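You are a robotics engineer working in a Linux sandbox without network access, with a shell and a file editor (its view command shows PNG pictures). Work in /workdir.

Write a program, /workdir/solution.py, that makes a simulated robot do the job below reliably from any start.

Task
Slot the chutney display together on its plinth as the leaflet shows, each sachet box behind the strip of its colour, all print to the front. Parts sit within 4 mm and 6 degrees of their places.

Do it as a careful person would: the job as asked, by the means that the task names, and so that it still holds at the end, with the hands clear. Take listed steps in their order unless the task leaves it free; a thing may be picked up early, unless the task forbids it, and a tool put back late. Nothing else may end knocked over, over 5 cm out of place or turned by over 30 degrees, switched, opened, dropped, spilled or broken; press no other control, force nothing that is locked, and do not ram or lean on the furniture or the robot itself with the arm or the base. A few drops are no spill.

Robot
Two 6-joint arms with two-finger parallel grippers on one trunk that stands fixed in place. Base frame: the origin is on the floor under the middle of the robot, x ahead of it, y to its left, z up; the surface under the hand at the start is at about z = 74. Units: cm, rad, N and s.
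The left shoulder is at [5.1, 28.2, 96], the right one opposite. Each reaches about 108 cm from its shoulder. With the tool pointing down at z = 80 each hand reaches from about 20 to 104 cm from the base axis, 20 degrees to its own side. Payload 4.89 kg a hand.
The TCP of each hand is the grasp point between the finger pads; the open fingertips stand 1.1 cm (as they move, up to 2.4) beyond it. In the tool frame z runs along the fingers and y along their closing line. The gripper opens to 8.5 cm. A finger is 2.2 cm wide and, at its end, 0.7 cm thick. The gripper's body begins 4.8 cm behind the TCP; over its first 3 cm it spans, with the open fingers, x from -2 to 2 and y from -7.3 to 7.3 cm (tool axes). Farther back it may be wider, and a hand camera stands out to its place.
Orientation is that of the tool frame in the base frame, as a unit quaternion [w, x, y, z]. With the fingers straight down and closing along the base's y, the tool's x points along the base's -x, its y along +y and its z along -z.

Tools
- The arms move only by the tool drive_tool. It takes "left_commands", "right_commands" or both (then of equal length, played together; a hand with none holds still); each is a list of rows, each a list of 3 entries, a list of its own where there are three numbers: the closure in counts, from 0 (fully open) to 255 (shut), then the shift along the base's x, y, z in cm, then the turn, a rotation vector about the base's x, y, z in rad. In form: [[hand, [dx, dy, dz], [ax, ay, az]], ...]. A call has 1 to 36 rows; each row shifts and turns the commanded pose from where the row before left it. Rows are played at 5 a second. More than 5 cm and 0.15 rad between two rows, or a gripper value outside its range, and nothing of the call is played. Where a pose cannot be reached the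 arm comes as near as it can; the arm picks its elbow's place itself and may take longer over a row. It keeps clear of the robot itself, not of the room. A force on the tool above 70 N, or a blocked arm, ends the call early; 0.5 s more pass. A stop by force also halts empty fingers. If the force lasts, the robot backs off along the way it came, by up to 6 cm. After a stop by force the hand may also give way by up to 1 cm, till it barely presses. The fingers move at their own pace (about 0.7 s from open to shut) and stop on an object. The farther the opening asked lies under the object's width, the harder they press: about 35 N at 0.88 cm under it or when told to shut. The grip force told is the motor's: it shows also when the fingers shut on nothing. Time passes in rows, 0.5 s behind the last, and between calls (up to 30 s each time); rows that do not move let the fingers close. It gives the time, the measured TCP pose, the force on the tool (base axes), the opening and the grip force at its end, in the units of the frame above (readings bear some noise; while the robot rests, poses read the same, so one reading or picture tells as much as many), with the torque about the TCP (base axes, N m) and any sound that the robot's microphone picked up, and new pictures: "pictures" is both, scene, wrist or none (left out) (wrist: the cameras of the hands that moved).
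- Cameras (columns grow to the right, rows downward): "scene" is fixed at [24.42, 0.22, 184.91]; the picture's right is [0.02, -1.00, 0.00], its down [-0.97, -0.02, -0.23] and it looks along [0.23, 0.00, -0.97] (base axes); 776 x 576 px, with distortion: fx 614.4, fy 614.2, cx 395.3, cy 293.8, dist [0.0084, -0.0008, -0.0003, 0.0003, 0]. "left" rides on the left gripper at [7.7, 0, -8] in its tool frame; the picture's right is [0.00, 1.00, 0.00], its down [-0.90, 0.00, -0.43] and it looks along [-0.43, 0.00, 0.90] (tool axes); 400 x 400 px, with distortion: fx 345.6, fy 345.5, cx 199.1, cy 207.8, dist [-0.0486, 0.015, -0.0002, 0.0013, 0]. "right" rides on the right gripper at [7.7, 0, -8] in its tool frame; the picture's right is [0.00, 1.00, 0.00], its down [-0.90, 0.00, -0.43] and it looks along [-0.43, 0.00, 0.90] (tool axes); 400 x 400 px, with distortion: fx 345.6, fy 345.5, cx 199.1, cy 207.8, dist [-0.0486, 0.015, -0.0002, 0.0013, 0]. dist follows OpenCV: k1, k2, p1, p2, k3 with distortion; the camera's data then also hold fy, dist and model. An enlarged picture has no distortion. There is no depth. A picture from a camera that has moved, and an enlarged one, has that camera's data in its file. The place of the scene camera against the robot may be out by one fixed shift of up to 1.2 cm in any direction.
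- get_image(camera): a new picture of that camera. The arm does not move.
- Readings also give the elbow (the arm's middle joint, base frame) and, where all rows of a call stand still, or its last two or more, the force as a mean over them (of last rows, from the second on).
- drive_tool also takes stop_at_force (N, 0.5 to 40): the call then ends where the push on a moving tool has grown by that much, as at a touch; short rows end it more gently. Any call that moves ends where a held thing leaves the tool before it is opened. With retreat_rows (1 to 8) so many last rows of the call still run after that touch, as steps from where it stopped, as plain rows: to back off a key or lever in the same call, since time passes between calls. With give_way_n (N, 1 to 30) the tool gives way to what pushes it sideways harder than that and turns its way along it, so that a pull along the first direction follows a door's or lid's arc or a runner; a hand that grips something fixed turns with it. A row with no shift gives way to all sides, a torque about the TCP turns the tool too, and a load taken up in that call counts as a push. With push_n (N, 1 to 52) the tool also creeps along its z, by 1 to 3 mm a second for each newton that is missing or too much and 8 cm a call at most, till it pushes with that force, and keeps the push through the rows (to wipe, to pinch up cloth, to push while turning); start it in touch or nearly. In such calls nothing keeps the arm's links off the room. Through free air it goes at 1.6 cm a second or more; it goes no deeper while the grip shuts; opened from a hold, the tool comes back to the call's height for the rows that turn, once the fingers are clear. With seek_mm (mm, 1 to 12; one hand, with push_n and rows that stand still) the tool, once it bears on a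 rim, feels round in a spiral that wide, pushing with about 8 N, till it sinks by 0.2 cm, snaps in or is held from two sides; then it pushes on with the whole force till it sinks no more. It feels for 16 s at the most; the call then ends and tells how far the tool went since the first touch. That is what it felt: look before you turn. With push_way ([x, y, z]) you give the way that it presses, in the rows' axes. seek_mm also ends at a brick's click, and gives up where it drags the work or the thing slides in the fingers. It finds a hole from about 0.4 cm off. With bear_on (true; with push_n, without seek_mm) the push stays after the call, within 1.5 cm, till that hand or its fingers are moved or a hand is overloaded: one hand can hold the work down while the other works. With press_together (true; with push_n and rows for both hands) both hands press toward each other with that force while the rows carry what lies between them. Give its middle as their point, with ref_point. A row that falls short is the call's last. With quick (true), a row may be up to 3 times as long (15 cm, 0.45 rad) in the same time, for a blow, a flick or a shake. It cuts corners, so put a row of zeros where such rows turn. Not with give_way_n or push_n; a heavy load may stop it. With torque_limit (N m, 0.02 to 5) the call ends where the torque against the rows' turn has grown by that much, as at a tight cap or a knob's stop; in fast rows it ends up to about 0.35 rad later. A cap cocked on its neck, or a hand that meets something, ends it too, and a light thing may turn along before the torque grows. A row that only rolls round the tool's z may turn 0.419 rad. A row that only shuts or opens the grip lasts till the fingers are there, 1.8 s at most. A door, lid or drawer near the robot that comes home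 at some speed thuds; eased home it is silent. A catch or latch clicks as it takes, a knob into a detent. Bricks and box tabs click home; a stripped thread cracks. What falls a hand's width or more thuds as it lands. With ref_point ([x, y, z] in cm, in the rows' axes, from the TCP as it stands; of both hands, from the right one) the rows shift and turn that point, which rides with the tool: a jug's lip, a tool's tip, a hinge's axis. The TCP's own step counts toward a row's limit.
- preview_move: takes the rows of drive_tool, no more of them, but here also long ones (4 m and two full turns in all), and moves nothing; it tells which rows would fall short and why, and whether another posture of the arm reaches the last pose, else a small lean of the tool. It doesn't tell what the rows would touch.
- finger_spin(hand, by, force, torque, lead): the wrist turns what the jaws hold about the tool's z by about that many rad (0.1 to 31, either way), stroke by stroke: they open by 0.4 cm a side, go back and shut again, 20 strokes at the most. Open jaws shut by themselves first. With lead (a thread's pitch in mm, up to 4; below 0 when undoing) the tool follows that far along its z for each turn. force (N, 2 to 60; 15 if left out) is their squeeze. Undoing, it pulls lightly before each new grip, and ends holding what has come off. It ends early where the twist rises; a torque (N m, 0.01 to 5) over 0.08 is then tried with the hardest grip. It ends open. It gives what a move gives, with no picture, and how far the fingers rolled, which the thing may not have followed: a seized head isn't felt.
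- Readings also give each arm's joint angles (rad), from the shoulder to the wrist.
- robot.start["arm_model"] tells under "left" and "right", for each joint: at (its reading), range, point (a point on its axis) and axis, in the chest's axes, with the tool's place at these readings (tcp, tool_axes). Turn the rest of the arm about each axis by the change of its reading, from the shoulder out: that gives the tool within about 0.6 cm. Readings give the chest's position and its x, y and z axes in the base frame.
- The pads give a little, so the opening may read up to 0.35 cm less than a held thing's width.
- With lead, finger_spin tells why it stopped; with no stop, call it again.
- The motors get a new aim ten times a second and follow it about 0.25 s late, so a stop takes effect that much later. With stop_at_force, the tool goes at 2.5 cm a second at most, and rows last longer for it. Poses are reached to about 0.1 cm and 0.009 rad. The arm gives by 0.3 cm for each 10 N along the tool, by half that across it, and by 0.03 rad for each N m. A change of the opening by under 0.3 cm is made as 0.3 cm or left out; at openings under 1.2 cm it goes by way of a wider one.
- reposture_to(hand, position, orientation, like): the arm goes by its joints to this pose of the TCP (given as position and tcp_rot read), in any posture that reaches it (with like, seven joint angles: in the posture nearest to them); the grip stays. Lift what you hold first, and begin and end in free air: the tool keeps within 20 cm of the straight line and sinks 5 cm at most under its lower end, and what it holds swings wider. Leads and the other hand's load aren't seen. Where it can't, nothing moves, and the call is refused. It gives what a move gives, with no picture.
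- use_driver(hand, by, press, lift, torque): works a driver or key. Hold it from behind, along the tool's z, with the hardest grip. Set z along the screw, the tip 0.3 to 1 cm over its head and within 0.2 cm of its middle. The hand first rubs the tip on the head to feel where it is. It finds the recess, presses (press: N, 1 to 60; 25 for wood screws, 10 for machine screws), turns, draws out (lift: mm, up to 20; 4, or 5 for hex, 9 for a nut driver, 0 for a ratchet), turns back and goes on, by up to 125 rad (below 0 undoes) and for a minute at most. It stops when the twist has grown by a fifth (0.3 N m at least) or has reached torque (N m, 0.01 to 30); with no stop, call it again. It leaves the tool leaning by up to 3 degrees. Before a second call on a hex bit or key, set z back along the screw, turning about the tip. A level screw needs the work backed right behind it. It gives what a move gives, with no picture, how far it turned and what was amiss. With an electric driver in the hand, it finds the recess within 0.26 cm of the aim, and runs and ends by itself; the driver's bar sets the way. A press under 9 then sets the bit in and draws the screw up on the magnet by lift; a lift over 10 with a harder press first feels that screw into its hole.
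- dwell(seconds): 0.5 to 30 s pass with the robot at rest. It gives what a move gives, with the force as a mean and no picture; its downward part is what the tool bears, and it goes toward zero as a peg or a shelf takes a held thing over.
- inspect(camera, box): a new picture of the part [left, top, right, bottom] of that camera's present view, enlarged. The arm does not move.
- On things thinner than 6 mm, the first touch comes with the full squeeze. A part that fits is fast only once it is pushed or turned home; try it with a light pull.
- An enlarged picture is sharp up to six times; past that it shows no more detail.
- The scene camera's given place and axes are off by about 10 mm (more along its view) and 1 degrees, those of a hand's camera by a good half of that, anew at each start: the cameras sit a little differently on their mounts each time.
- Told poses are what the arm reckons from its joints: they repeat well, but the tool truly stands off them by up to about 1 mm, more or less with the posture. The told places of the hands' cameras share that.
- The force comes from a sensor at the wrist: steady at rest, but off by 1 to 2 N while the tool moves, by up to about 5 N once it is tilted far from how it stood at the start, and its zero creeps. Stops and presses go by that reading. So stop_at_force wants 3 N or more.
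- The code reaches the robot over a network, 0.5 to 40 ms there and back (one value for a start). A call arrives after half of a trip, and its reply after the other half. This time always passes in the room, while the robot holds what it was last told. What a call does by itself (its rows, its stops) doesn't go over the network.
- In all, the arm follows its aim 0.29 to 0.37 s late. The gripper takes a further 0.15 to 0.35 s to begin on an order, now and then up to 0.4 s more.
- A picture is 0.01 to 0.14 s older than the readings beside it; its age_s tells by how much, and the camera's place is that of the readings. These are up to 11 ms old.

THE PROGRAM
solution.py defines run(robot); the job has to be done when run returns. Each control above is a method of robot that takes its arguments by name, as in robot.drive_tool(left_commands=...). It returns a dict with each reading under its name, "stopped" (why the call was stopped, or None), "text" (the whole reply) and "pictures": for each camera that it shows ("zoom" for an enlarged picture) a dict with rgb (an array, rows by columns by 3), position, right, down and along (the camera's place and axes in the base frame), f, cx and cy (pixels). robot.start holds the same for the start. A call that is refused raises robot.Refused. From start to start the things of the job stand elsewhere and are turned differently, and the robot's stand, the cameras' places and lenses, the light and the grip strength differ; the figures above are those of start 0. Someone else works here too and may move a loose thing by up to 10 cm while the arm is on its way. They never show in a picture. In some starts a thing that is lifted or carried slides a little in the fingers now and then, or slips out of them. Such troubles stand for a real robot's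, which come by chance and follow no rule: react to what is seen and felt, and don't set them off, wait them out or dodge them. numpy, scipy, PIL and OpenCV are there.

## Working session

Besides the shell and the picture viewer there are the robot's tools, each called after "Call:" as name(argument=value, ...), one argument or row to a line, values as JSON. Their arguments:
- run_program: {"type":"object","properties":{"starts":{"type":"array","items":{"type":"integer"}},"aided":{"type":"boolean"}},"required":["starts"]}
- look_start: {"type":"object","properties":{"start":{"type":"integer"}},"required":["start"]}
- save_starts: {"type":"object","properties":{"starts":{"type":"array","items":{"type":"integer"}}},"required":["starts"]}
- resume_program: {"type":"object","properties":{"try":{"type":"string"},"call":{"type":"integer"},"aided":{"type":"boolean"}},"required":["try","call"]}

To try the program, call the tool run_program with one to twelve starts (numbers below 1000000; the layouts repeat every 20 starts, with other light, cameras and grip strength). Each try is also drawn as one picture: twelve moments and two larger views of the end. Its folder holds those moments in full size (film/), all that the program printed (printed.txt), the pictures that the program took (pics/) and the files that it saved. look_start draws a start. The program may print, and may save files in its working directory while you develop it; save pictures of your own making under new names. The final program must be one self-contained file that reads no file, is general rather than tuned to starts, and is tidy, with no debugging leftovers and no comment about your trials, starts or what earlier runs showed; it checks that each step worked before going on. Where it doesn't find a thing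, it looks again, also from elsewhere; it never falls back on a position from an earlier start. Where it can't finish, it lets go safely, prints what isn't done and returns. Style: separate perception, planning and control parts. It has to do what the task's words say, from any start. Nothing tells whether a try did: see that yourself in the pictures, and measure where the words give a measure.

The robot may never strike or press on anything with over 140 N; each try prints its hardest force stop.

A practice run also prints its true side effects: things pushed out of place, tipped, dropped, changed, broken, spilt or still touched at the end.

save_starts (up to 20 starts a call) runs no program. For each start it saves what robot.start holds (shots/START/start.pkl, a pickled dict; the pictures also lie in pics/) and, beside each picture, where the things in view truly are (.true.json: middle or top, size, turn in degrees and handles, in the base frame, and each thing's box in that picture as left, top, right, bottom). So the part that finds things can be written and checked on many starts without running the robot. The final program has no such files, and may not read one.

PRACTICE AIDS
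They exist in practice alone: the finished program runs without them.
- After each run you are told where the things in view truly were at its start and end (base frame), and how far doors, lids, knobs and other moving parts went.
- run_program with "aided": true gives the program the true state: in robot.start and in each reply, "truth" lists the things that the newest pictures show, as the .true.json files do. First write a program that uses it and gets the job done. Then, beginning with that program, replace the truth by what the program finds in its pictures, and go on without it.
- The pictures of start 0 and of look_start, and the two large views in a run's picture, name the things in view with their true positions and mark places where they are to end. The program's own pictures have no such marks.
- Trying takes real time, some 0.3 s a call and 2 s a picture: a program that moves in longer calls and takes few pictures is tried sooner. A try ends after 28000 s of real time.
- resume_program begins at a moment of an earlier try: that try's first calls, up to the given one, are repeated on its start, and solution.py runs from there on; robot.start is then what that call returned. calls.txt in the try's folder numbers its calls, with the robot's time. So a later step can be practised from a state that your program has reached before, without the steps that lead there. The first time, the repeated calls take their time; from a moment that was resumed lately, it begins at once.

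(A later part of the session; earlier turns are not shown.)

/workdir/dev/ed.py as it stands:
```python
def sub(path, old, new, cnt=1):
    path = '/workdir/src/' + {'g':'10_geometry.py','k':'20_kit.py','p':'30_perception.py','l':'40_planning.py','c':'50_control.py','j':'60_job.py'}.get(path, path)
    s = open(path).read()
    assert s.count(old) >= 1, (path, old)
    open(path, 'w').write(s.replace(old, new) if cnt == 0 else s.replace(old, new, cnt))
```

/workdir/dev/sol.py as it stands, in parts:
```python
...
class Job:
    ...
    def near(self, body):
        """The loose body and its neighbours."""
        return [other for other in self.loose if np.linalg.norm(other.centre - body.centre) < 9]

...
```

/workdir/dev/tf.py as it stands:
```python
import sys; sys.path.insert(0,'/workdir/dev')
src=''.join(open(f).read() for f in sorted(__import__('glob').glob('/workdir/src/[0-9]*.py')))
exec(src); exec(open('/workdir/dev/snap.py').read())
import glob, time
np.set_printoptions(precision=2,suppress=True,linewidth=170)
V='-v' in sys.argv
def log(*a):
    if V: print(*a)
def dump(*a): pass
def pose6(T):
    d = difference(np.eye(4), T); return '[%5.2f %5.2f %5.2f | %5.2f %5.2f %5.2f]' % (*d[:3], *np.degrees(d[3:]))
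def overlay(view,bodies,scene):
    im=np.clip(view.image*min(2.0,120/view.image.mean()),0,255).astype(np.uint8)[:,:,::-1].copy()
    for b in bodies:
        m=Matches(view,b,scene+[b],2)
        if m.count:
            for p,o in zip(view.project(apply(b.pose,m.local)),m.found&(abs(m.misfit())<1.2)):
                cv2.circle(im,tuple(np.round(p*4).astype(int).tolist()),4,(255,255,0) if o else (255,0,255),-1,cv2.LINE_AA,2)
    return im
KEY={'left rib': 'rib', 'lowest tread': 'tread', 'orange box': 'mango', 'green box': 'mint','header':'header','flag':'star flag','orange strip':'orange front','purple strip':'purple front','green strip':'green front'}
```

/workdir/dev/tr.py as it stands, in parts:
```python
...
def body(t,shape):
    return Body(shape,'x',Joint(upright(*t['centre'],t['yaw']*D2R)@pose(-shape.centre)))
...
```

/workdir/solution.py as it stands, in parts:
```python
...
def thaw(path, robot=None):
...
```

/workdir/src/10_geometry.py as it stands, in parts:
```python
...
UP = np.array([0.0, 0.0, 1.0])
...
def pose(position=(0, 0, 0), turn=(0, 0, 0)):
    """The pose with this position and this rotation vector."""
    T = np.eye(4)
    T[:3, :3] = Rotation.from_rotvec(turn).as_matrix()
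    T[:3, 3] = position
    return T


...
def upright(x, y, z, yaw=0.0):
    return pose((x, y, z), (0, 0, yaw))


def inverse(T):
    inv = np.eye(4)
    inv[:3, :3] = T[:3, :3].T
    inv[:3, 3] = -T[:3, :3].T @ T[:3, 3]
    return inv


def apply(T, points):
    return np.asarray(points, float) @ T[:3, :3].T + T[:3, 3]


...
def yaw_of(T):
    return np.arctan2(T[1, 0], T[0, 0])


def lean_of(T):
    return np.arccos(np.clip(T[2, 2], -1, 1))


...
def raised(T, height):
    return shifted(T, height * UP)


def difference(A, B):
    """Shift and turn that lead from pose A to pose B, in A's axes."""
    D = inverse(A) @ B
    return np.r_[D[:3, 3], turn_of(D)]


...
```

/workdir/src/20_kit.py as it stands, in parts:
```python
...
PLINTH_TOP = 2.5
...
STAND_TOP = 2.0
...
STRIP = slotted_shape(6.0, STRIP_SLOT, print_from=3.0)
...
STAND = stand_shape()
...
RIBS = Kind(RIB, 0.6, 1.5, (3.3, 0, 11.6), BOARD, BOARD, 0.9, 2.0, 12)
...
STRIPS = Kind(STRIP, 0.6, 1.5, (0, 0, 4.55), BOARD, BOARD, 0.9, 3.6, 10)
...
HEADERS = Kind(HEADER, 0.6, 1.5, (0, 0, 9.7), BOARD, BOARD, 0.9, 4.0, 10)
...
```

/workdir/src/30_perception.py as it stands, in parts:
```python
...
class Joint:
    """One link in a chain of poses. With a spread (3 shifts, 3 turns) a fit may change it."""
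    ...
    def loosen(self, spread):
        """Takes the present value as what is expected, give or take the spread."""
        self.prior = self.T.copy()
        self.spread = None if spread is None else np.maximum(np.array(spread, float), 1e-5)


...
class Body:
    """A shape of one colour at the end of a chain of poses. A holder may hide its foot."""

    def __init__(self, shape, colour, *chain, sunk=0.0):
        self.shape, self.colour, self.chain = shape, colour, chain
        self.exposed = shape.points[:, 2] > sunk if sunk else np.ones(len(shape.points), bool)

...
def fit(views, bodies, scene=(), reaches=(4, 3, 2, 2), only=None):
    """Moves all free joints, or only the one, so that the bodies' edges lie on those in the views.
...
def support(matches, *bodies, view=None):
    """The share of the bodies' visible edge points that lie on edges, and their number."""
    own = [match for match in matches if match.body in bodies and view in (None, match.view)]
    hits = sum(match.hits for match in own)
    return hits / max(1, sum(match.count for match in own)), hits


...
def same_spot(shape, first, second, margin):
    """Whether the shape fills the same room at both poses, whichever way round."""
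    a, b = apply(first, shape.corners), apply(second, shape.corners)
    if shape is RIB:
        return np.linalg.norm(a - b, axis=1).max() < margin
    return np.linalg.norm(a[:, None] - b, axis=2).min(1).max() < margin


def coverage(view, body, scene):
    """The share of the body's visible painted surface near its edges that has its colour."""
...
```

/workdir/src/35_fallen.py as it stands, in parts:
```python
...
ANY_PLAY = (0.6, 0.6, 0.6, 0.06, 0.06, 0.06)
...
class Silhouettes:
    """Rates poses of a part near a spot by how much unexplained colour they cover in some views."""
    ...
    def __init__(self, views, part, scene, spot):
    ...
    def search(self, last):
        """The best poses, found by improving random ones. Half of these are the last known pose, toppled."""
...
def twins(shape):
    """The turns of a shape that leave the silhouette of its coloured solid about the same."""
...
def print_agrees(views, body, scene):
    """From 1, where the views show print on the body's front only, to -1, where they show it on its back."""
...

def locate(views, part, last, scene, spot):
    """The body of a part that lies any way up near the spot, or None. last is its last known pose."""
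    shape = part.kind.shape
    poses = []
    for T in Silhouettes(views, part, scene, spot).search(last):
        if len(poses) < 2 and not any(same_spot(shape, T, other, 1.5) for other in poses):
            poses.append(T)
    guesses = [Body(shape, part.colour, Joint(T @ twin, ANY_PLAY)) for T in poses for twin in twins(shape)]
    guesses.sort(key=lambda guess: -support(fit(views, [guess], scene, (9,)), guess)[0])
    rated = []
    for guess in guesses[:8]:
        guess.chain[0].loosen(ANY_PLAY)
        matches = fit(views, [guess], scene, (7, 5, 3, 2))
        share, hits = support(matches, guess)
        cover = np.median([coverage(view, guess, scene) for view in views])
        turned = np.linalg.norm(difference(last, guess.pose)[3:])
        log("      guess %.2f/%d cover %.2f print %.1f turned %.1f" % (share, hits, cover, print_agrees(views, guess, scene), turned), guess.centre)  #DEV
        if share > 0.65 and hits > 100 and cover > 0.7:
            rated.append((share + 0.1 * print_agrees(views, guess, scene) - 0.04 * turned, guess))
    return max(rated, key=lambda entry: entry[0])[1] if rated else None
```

View /tmp/a.jpg

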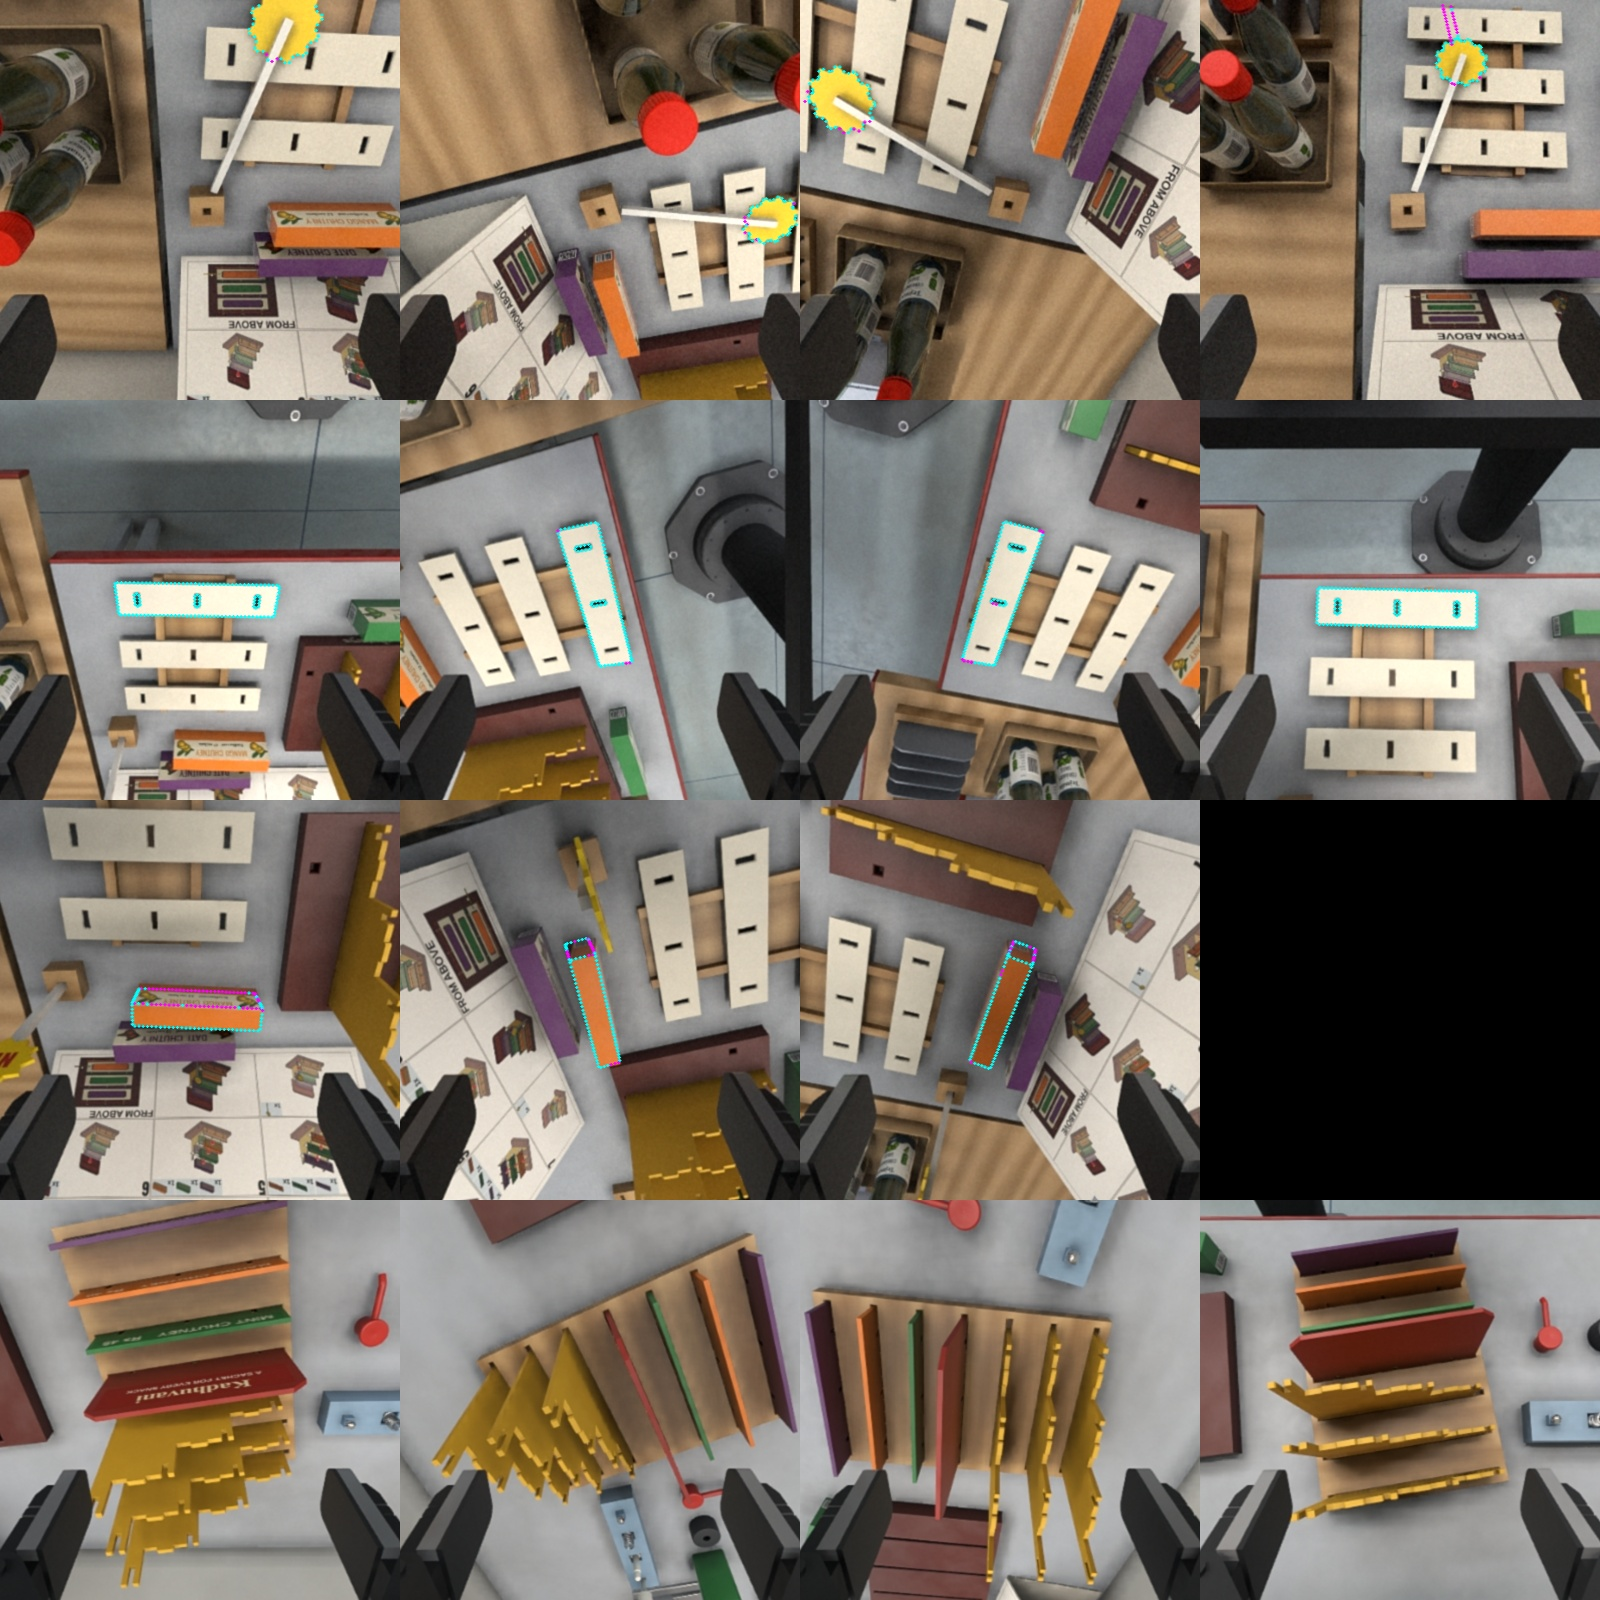

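```bash
cd /workdir && python3 - <<'E'
import sys,re; sys.path.insert(0,'/workdir/dev')
s=open('/workdir/src/35_fallen.py').read()
s=s[:s.index('def locate(')]+'''def levelled(body, levels):
    """The body laid flat on the face that is nearly at the bottom, and on the nearest of these levels if one is near."""
    T, shape = body.pose, body.shape
    axis = np.abs(T[2, :3]).argmax()
    middle = body.centre
    T = pose(middle, np.cross(T[:3, axis] * np.sign(T[2, axis]), UP)) @ pose(-middle) @ T
    drop = min(np.array(levels) - apply(T, shape.corners)[:, 2].min(), key=abs)
    play = np.r_[ANY_PLAY[:3], np.where(np.arange(3) == axis, ANY_PLAY[3:], 0.002)]
    if abs(drop) < 0.35:
        T, play[axis] = raised(T, drop), 0.01
    return Body(shape, body.colour, Joint(T, play))


def locate(views, part, last, scene, spot):
    """The body of a part that lies any way up near a spot on the table, or None. last is its last known pose."""
    shape = part.kind.shape
    poses = []
    for T in Silhouettes(views, part, scene, spot).search(last):
        if len(poses) < 2 and not any(same_spot(shape, T, other, 1.5) for other in poses):
            poses.append(T)

    def evidence(guess, reaches):
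        matches = fit(views, [guess], scene, reaches)
        return sum(2 * match.hits - match.count for match in matches), support(matches, guess)[0]

    guesses = [Body(shape, part.colour, Joint(T @ twin, ANY_PLAY)) for T in poses for twin in twins(shape)]
    guesses = sorted(guesses, key=lambda guess: evidence(guess, (12, 8)), reverse=True)[:6]
    rated = []
    for free in guesses:
        free.chain[0].loosen(ANY_PLAY)
        for level in (False, True):
            guess = levelled(free, spot[2] + np.array([0, STAND_TOP, PLINTH_TOP])) if level else free
            weight, share = evidence(guess, (7, 5, 3, 2))
            cover = np.median([coverage(view, guess, scene) for view in views])
            turned = np.linalg.norm(difference(last, guess.pose)[3:])
            log("      guess %.2f/%d cover %.2f print %.1f turned %.1f" % (share, weight, cover, print_agrees(views, guess, scene), turned), guess.centre, level)  #DEV
            if share > 0.65 and weight > 50 and cover > 0.7:
                likelihood = 1 + 0.2 * print_agrees(views, guess, scene) + 0.08 * (level - turned)
                rated.append((weight * likelihood, guess))
    if not rated:
        return None
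    return Body(shape, part.colour, Joint(max(rated, key=lambda entry: entry[0])[1].pose), fallen=True)
'''
open('/workdir/src/35_fallen.py','w').write(s)
from ed import sub
sub('p','''    def __init__(self, shape, colour, *chain, sunk=0.0):
        self.shape, self.colour, self.chain = shape, colour, chain
''','''    def __init__(self, shape, colour, *chain, sunk=0.0, fallen=False):
        self.shape, self.colour, self.chain, self.fallen = shape, colour, chain, fallen
''')
E
cat > dev/tf1.py <<'E'
exec(open('/workdir/dev/tf.py').read())
rows=[]
for f in sorted(glob.glob('/workdir/runs/027*/f_*%s*.pkl'%sys.argv[1])):
    part,last,views,scene,truth=thaw(f)
    o=[b for b in scene if b.colour=='green' and b.shape is STRIP][0]; st=Body(STAND,'wood',Joint(upright(*o.pose[:2,3],74,yaw_of(o.pose))@pose((0,5,0)),(0.5,0.5,0.01,0.001,0.001,0.03)))
    scene=scene+[st]
    spot=np.r_[apply(last,part.kind.shape.centre)[:2],74.0]
    t0=time.time(); b=locate(views,part,last,scene,spot); dt=time.time()-t0
    c=[t for t in truth if KEY[part.name] in t['name'] and 'rest' not in t['name']]
    if b:
        t=min(c,key=lambda t:np.linalg.norm(np.array(t['centre'])-b.centre))
        ex=''
        if part.kind in (RIBS,STRIPS,HEADERS):
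            m=fit(views,[st],scene+[b],(8,5,3,2)); ex='stand %.2f %s cov %.2f'%(support(m,st)[0],pose6(inverse(st.chain[0].prior)@st.pose)[:12],np.median([coverage(v,st,scene+[b]) for v in views]))
        print(f[18:-4].ljust(26),'%.1fs'%dt,'err',b.centre-t['centre'],'tilt %.1f/%d'%(np.degrees(lean_of(b.pose)),t['tilt']),'turned %.0f'%np.degrees(np.linalg.norm(difference(last,b.pose)[3:])),ex)
    else: print(f[18:-4],'NOT FOUND')
E
python3 dev/tf1.py ''
```

```text
start0/f_flag              2.2s err [-0.05 -0.04  0.07] tilt 88.4/88 turned 88 
start0/f_green_box         1.5s err [ 0.05 -0.06  0.01] tilt 0.1/0 turned 0 
start0/f_header            2.7s err [-0.01 -0.07  0.  ] tilt 90.3/90 turned 90 stand 0.53 [ 0.01  0.02 cov 0.76
start0/f_lowest_tread      1.6s err [-0.01  0.03  0.12] tilt 5.9/0 turned 6 
start0/f_orange_strip      2.0s err [-0.07 -0.08 -0.04] tilt 4.0/4 turned 4 stand 0.45 [ 0.03  0.08 cov 0.58
start16/f_left_rib         2.1s err [-0.02 -0.01 -0.06] tilt 16.4/16 turned 16 stand 0.70 [ 0.04  0.06 cov 0.85
start17/f_flag             2.4s err [0.03 0.04 0.07] tilt 2.7/2 turned 1 
start17/f_header           2.9s err [ 0.03 -0.05 -0.11] tilt 58.3/58 turned 58 stand 0.51 [ 0.03  0.05 cov 0.75
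start17/f_lowest_tread     1.6s err [0.06 0.03 0.14] tilt 6.2/0 turned 6 
start17/f_orange_box       1.2s err [ 0.01  0.03 -0.  ] tilt 0.1/0 turned 0 
start17/f_purple_strip     2.0s err [ 0.08 -0.03 -0.06] tilt 58.1/60 turned 58 stand 0.31 [ 0.04  0.08 cov 0.39
start18/f_flag             1.8s err [ 0.02  0.02 -0.15] tilt 2.1/2 turned 0 
start18/f_green_box        1.8s err [ 0.01  0.02 -0.  ] tilt 0.1/0 turned 1 
start18/f_header           3.0s err [ 0.03  0.01 -0.1 ] tilt 4.6/5 turned 5 stand 0.56 [-0.01 -0.02 cov 0.74
start18/f_lowest_tread     1.8s err [ 0.05 -0.03  0.07] tilt 6.3/0 turned 6 
start18/f_purple_strip     2.3s err [ 0.05  0.04 -0.07] tilt 0.0/0 turned 0 stand 0.38 [-0.01  0.05 cov 0.46
start19/f_green_box        1.8s err [0.09 0.   0.  ] tilt 0.1/0 turned 0 
start19/f_header           3.2s err [ 0.11 -0.   -0.02] tilt 90.5/90 turned 91 stand 0.56 [-0.08  0.07 cov 0.74
start19/f_lowest_tread     1.8s err [-0.02  0.02  0.1 ] tilt 6.7/0 turned 7 
start19/f_purple_strip     2.2s err [ 0.   -0.03 -0.11] tilt 0.0/0 turned 0 stand 0.37 [-0.10  0.08 cov 0.44
start3/f_left_rib          2.2s err [-0.04  0.02 -0.04] tilt 0.1/0 turned 0 stand 0.80 [ 0.02 -0.05 cov 0.99
start7/f_left_rib          2.4s err [ 0.16 -0.03 -0.1 ] tilt 17.9/18 turned 18 stand 0.69 [-0.02  0.06 cov 0.88
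start9/f_left_rib          2.3s err [-0.01  0.1  -0.01] tilt 0.1/0 turned 0 stand 0.58 [ 0.00 -0.02 cov 0.81
```

```bash
cd /workdir && wc -l src/*.py dev/*.py && cat build.sh && cat src/00_head.py src/10_geometry.py src/20_kit.py
```

```text
    20 src/00_head.py
   205 src/10_geometry.py
   150 src/20_kit.py
   556 src/30_perception.py
   142 src/35_fallen.py
   180 src/40_planning.py
   153 src/50_control.py
   480 src/60_job.py
    22 dev/cal1.py
    19 dev/cal2.py
    17 dev/data.py
     5 dev/ed.py
    17 dev/exp_a.py
    32 dev/exp_drop.py
     9 dev/exp_flag.py
    48 dev/explore_base.py
    16 dev/geo1.py
    23 dev/geo2.py
    13 dev/geo3.py
    13 dev/mont.py
    19 dev/rect.py
    32 dev/snap.py
  1829 dev/sol.py
     9 dev/t1.py
     8 dev/t2.py
    69 dev/tail.py
    17 dev/tb.py
     5 dev/tcal.py
    20 dev/tf.py
    16 dev/tf1.py
    22 dev/tr.py
    16 dev/ts.py
    27 dev/ts2.py
    44 dev/util.py
  4253 total
#!/bin/bash
# build.sh dev  -> solution.py with logging;  build.sh final -> clean solution.py;  always dev/sol.py (clean)
cd /workdir; cat src/[0-9]*.py | grep -v '#DEV$' > dev/sol.py
if [ "$1" = dev ]; then cat src/[0-9]*.py dev/snap.py dev/tail.py $2 > solution.py; fi
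if [ "$1" = final ]; then cp dev/sol.py solution.py; fi
python3 -m py_compile dev/sol.py solution.py
"""Slots the chutney display together on its plinth.

The file has these parts:
  geometry    rigid transforms and extruded solids
  kit         the shapes of the parts, and their places as the leaflet shows them
  perception  finding parts in the hand cameras' pictures and fitting their edges
  planning    grasps, viewpoints and routes
  control     the two arms
  job         the leaflet's steps, each of them checked

Lengths are in cm, angles in rad and forces in N. A pose is a 4 x 4 matrix.
"""
import contextlib
import functools
import itertools
from dataclasses import dataclass

import cv2
import numpy as np
from scipy.spatial.transform import Rotation


# ======================================================================================
# Geometry
# ======================================================================================

UP = np.array([0.0, 0.0, 1.0])


def unit(vector):
    return np.asarray(vector, float) / np.linalg.norm(vector)


def wrap(angle):
    return (angle + np.pi) % (2 * np.pi) - np.pi


def pose(position=(0, 0, 0), turn=(0, 0, 0)):
    """The pose with this position and this rotation vector."""
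    T = np.eye(4)
    T[:3, :3] = Rotation.from_rotvec(turn).as_matrix()
    T[:3, 3] = position
    return T


def pose_from_axes(position, x, y, z):
    T = np.eye(4)
    T[:3] = np.column_stack([x, y, z, position])
    return T


def upright(x, y, z, yaw=0.0):
    return pose((x, y, z), (0, 0, yaw))


def inverse(T):
    inv = np.eye(4)
    inv[:3, :3] = T[:3, :3].T
    inv[:3, 3] = -T[:3, :3].T @ T[:3, 3]
    return inv


def apply(T, points):
    return np.asarray(points, float) @ T[:3, :3].T + T[:3, 3]


def turn_of(T):
    return Rotation.from_matrix(T[:3, :3]).as_rotvec()


def yaw_of(T):
    return np.arctan2(T[1, 0], T[0, 0])


def lean_of(T):
    return np.arccos(np.clip(T[2, 2], -1, 1))


def shifted(T, shift):
    """The pose moved along the base's axes."""
    return pose(shift) @ T


def raised(T, height):
    return shifted(T, height * UP)


def difference(A, B):
    """Shift and turn that lead from pose A to pose B, in A's axes."""
    D = inverse(A) @ B
    return np.r_[D[:3, 3], turn_of(D)]


def rectangle(a0, a1, b0, b1):
    return [(a0, b0), (a1, b0), (a1, b1), (a0, b1)]


class Prism:
    """A flat outline, extruded along one axis from low to high.

    The outline's two coordinates are the other two axes, in their order.
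    """

    CELL = 0.04
    SKIN = 0.2  # what is this near to a point does not hide it

    def __init__(self, outline, axis, low, high):
        self.axis, self.low, self.high = axis, low, high
        self.plane = [k for k in range(3) if k != axis]
        ring = np.array(outline, float)
        self.ring = ring if cv2.contourArea(ring.astype(np.float32), oriented=True) > 0 else ring[::-1]
        self.origin = ring.min(0)
        self.lower = self._lift(self.origin, low)
        self.upper = self._lift(ring.max(0), high)
        cells = np.round((ring - self.origin) / self.CELL).astype(np.int32)
        mask = np.zeros(cells.max(0)[::-1] + 1, np.uint8)
        cv2.fillPoly(mask, [cells], 1)
        self.mask = cv2.erode(mask, np.ones((5, 5), np.uint8), borderValue=0).astype(bool)

    def _lift(self, flat, level):
        point = np.zeros(3)
        point[self.plane] = flat
        point[self.axis] = level
        return point

    def edges(self):
        """Yields each edge's two ends and the outward normals of the faces that meet there."""
        cap = self._lift((0, 0), 1)
        sides = np.roll(self.ring, -1, axis=0) - self.ring
        normals = [self._lift(unit((b, -a)), 0) for a, b in sides]
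        for k, (corner, side) in enumerate(zip(self.ring, sides)):
            for level, normal in ((self.low, -cap), (self.high, cap)):
                yield self._lift(corner, level), self._lift(corner + side, level), normal, normals[k]
            yield self._lift(corner, self.low), self._lift(corner, self.high), normals[k - 1], normals[k]

    def patches(self, spacing):
        """Yields patches that tile the surface: the middle of each, and its outward normal times its area."""
        counts = np.ceil((self.upper - self.lower) / spacing)
        cell = (self.upper - self.lower) / counts
        *across, levels = (self.lower[k] + (np.arange(counts[k]) + 0.5) * cell[k] for k in self.plane + [self.axis])
        for flat in itertools.product(*across):
            if cv2.pointPolygonTest(self.ring.astype(np.float32), flat, False) > 0:
                for level, sign in ((self.low, -1), (self.high, 1)):
                    yield self._lift(flat, level), self._lift((0, 0), sign * cell[self.plane].prod())
        for corner, side in zip(self.ring, np.roll(self.ring, -1, axis=0) - self.ring):
            count = int(np.ceil(np.linalg.norm(side) / spacing))
            area = self._lift((side[1], -side[0]), 0) * cell[self.axis] / count
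            for k, level in itertools.product(range(count), levels):
                yield self._lift(corner + side * (k + 0.5) / count, level), area

    def hides(self, points, eye):
        """For each point, whether the solid lies between it and the eye."""
        rays = eye - points
        rays[np.abs(rays) < 1e-9] = 1e-9
        t0 = (self.lower + self.CELL - points) / rays
        t1 = (self.upper - self.CELL - points) / rays
        enter = np.maximum(np.minimum(t0, t1).max(1), self.SKIN / np.linalg.norm(rays, axis=1))
        leave = np.minimum(np.maximum(t0, t1).min(1), 1)
        hidden = leave > enter
        if hidden.any():
            t = enter[hidden, None] + (leave - enter)[hidden, None] * np.linspace(0, 1, 24)
            along = points[hidden, None] + t[..., None] * rays[hidden, None]
            cells = np.round((along[..., self.plane] - self.origin) / self.CELL).astype(int)
            hidden[hidden] = self.mask[cells[..., 1], cells[..., 0]].any(1)
        return hidden

    def distance(self, points):
        """How far each point lies outside the solid; 0 for points within it."""
        flat, ring = points[:, self.plane], self.ring
        sides = np.roll(ring, -1, axis=0) - ring
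        offsets = flat[:, None] - ring
        share = np.clip((offsets * sides).sum(2) / (sides ** 2).sum(1), 0, 1)
        across = np.linalg.norm(offsets - share[..., None] * sides, axis=2).min(1)
        cells = np.clip(np.round((flat - self.origin) / self.CELL).astype(int), 0, np.array(self.mask.shape[::-1]) - 1)
        across[self.mask[cells[:, 1], cells[:, 0]]] = 0
        level = points[:, self.axis]
        return np.hypot(across, np.maximum(0, np.maximum(self.low - level, level - self.high)))


class Shape:
    """Prisms, with points strung along their edges.

    marks are further edges on their faces. paint tells, from x, y and z, where the part surely shows
    its colour; the anchor is such a point near the top. print_area is the printed rectangle
    (x and z ranges) of the face towards -y.
    """

    def __init__(self, prisms, spacing=0.5, marks=(), paint=lambda x, y, z: z > -1, anchor=None, print_area=None):
        self.prisms, self.paint, self.print_area = prisms, paint, print_area
        self.lower = np.min([prism.lower for prism in prisms], axis=0)
        self.upper = np.max([prism.upper for prism in prisms], axis=0)
        self.centre = (self.lower + self.upper) / 2
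        self.radius = np.linalg.norm(self.upper - self.centre)
        self.thickness = min((prism.upper - prism.lower).min() for prism in prisms)
        self.corners = np.array(list(itertools.product(*zip(self.lower, self.upper))))
        self.anchor = np.array(anchor or (*self.centre[:2], self.upper[2]), float)
        rows = []
        for a, b, first, second in itertools.chain(marks, *(prism.edges() for prism in prisms)):
            length = np.linalg.norm(b - a)
            if length > 0.3:
                count = max(1, round(length / spacing))
                for k in range(count):
                    rows.append((a + (b - a) * (k + 0.5) / count, (b - a) / length, first, second))
        self.points, self.tangents, self.first, self.second = np.array(rows).transpose(1, 0, 2)
        self.painted = paint(*self.points.T)

    def hides(self, points, eye):
        return np.any([prism.hides(points, eye) for prism in self.prisms], axis=0)

    def distance(self, points):
        return np.min([prism.distance(points) for prism in self.prisms], axis=0)


def block(x, y, z):
    """A cuboid, given by its ranges along the three axes."""
    return Prism(rectangle(*x, *y), 2, *z)


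def gap(first, at, second, other_at):
    """The least distance between two shapes at these poses."""
    T = inverse(other_at) @ at
    apart = np.linalg.norm(apply(T, first.centre) - second.centre) - first.radius - second.radius
    if apart > 3:
        return apart
    return min(second.distance(apply(T, first.points)).min(), first.distance(apply(inverse(T), second.points)).min())


# ======================================================================================
# The kit
# ======================================================================================
# A part's frame has its origin in the middle of its foot, x along its length and z up.
# Print faces -y. So in the plinth's frame x runs to the onlooker's right and y to the back.

BOARD = 0.5                      # thickness of ribs, treads, strips and header
SLOT, CHAMFER = 0.6, 0.12        # of the grooves, notches and holes that take them
PLINTH_TOP = 2.5
GROOVE_FLOOR = 0.5
RIB_PLACES = (-7.5, 0.0, 7.5)    # along the plinth's x
STEP_FRONTS = (-9.9, -3.9, 2.1)  # along a rib
STEP_HEIGHTS = (5.9, 10.4, 14.9)
NOTCH_BEHIND, NOTCH_DEPTH = 0.9, 1.5
TAB_BEHIND = 3.6
POST_MIDDLE, POST_TOP, POST_NOTCH_DEPTH = 9.0, 18.9, 2.0
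STRIP_SLOT, HEADER_SLOT = 2.1, 2.0
FLAG_HOLE = (12.0, -6.0)
STAND_PITCH = 5.0                # between the slots of the stand in which the boards come
STAND_SLOTS = STAND_PITCH * np.arange(-3, 4)
STAND_TOP = 2.0


def notch(middle, level, depth):
    """A stretch of outline with a notch whose mouth is chamfered; depth is signed."""
    left, right, inner = middle - SLOT / 2, middle + SLOT / 2, level + np.sign(depth) * CHAMFER
    return [(left - CHAMFER, level), (left, inner), (left, level + depth),
            (right, level + depth), (right, inner), (right + CHAMFER, level)]


def rib_shape():
    outline = [(9.9, 0), (-9.9, 0)]
    for front, height in zip(STEP_FRONTS, STEP_HEIGHTS):
        tab = front + TAB_BEHIND
        outline += [(front, height)] + notch(front + NOTCH_BEHIND, height, -NOTCH_DEPTH)
        outline += [(tab - 0.9, height), (tab - 0.9, height + 0.35), (tab - 0.75, height + 0.5),
                    (tab + 0.75, height + 0.5), (tab + 0.9, height + 0.35), (tab + 0.9, height),
                    (front + 6, height)]
    outline += [(8.1, POST_TOP)] + notch(POST_MIDDLE, POST_TOP, -POST_NOTCH_DEPTH) + [(9.9, POST_TOP)]
    return Shape([Prism(outline, 1, -BOARD / 2, BOARD / 2)], anchor=(4.2, 0, 14.6))


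def slotted_shape(height, slot, print_from, corner=0.0):
    outline = [(-10.5, 0)] + [p for x in RIB_PLACES for p in notch(x, 0, slot)] + [(10.5, 0)]
    if corner:
        outline += [(10.5, height - corner), (10.5 - corner, height),
                    (corner - 10.5, height), (-10.5, height - corner)]
    else:
        outline += [(10.5, height), (-10.5, height)]
    return Shape([Prism(outline, 1, -BOARD / 2, BOARD / 2)], print_area=(-8.5, 8.5, print_from, height - 0.7))


def throats(holes, top):
    """The edges that show of chamfered holes in a level face. Each hole is (x, y, width, length)."""
    rings = [rectangle(x - width / 2, x + width / 2, y - length / 2, y + length / 2) for x, y, width, length in holes]
    return [(np.r_[ring[k - 1], top - CHAMFER], np.r_[ring[k], top - CHAMFER], UP, UP)
            for ring in rings for k in range(4)]


def tread_shape():
    marks = throats([(x, 0, SLOT, 1.9) for x in RIB_PLACES], BOARD)
    return Shape([block((-10, 10), (-2.3, 2.3), (0, BOARD))], marks=marks, anchor=(1.5, 0, BOARD))


def box_shape(depth):
    carton = block((-7.5, 7.5), (-depth / 2, depth / 2), (0, 5.6))
    return Shape([carton], paint=lambda x, y, z: z > 5.5, print_area=(-6.5, 6.5, 2.5, 5.0))


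def plinth_shape():
    marks = throats([(x, 0, SLOT, 19.9) for x in RIB_PLACES] + [(*FLAG_HOLE, 0.9, 0.9)], PLINTH_TOP)
    return Shape([block((-13.5, 13.5), (-10.8, 10.8), (0, PLINTH_TOP))], 0.7, marks,
                 paint=lambda x, y, z: z > 2, anchor=(2, 0, PLINTH_TOP))


def stand_shape():
    marks = throats([(0, y, 21.2, SLOT) for y in STAND_SLOTS], STAND_TOP)
    return Shape([block((-11.5, 11.5), (-16.5, 16.5), (0, STAND_TOP))], 0.7, marks)


def flag_shape():
    angles = np.arange(24) * np.pi / 12
    radii = np.where(np.arange(24) % 2, 2.7, 3.4)
    star = np.column_stack([radii * np.sin(angles), 18.0 + radii * np.cos(angles)])
    return Shape([Prism(star, 1, -0.7, -0.4), block((-0.4, 0.4), (-0.4, 0.4), (0, 18.4))],
                 paint=lambda x, y, z: y < -0.41,
                 anchor=(0, -0.55, 20.2), print_area=(-1.8, 1.8, 17.0, 19.0))


PLINTH = plinth_shape()
RIB = rib_shape()
TREAD = tread_shape()
STRIP = slotted_shape(6.0, STRIP_SLOT, print_from=3.0)
HEADER = slotted_shape(13.0, HEADER_SLOT, print_from=7.0, corner=1.5)
BOX = box_shape(2.8)
SQUEEZED_BOX = box_shape(2.66)  # the carton gives in the grip
FLAG = flag_shape()
STAND = stand_shape()


@dataclass(frozen=True, eq=False)
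class Kind:
    """What is common to parts of one shape, and how they are handled."""
    shape: Shape
    rest: float       # height of its foot over the table where it is stored
    sunk: float       # how much of it a holder or its own shadow hides there
    grip: tuple       # where the fingertips go; a negative x is mirrored to the side away from the camera
    width: float      # between the pads
    squeeze: float    # how far under that width the fingers are sent
    slack: float      # and how far over it to let go
    entry: float      # how high over its place it may first touch the display
    push: float       # the force at which setting it down is stopped


RIBS = Kind(RIB, 0.6, 1.5, (3.3, 0, 11.6), BOARD, BOARD, 0.9, 2.0, 12)
TREADS = Kind(TREAD, 1.4, 0.0, (-2.2, 0, -0.4), 4.6, 0.45, 0.9, 0.6, 9)
STRIPS = Kind(STRIP, 0.6, 1.5, (0, 0, 4.55), BOARD, BOARD, 0.9, 3.6, 10)
BOXES = Kind(BOX, 0.0, 0.1, (0, 0, 3.9), 2.8, 0.35, 0.4, 2.3, 5)
HEADERS = Kind(HEADER, 0.6, 1.5, (0, 0, 9.7), BOARD, BOARD, 0.9, 4.0, 10)
FLAGS = Kind(FLAG, 0.55, 2.5, (0, -0.15, 15.8), 1.1, 0.9, 2.2, 2.0, 8)


@dataclass(frozen=True, eq=False)
class Part:
    name: str
    kind: Kind
    colour: str
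    place: np.ndarray  # in the plinth's frame


def leaflet_steps():
    """The parts in the leaflet's order."""
    tiers = [(name, colour, front, GROOVE_FLOOR + height) for name, colour, front, height
             in zip(("lowest", "middle", "top"), ("orange", "green", "purple"), STEP_FRONTS, STEP_HEIGHTS)]
    parts = [Part(f"{name} rib", RIBS, "gold", upright(x, 0, GROOVE_FLOOR, np.pi / 2))
             for name, x in zip(("left", "middle", "right"), RIB_PLACES)]
    parts += [Part(f"{name} tread", TREADS, "cream", upright(0, y + TAB_BEHIND, z)) for name, _, y, z in tiers]
    parts += [Part(f"{colour} strip", STRIPS, colour, upright(0, y + NOTCH_BEHIND, z - NOTCH_DEPTH - STRIP_SLOT))
              for _, colour, y, z in tiers]
    parts += [Part(f"{colour} box", BOXES, colour, upright(0, y + TAB_BEHIND, z + BOARD)) for _, colour, y, z in tiers]
    header_foot = GROOVE_FLOOR + POST_TOP - POST_NOTCH_DEPTH - HEADER_SLOT
    parts.append(Part("header", HEADERS, "red", upright(0, POST_MIDDLE, header_foot)))
    parts.append(Part("flag", FLAGS, "yellow", upright(*FLAG_HOLE, GROOVE_FLOOR)))
    return parts


PARTS = leaflet_steps()
HALF_TURN = upright(0, 0, 0, np.pi)
```

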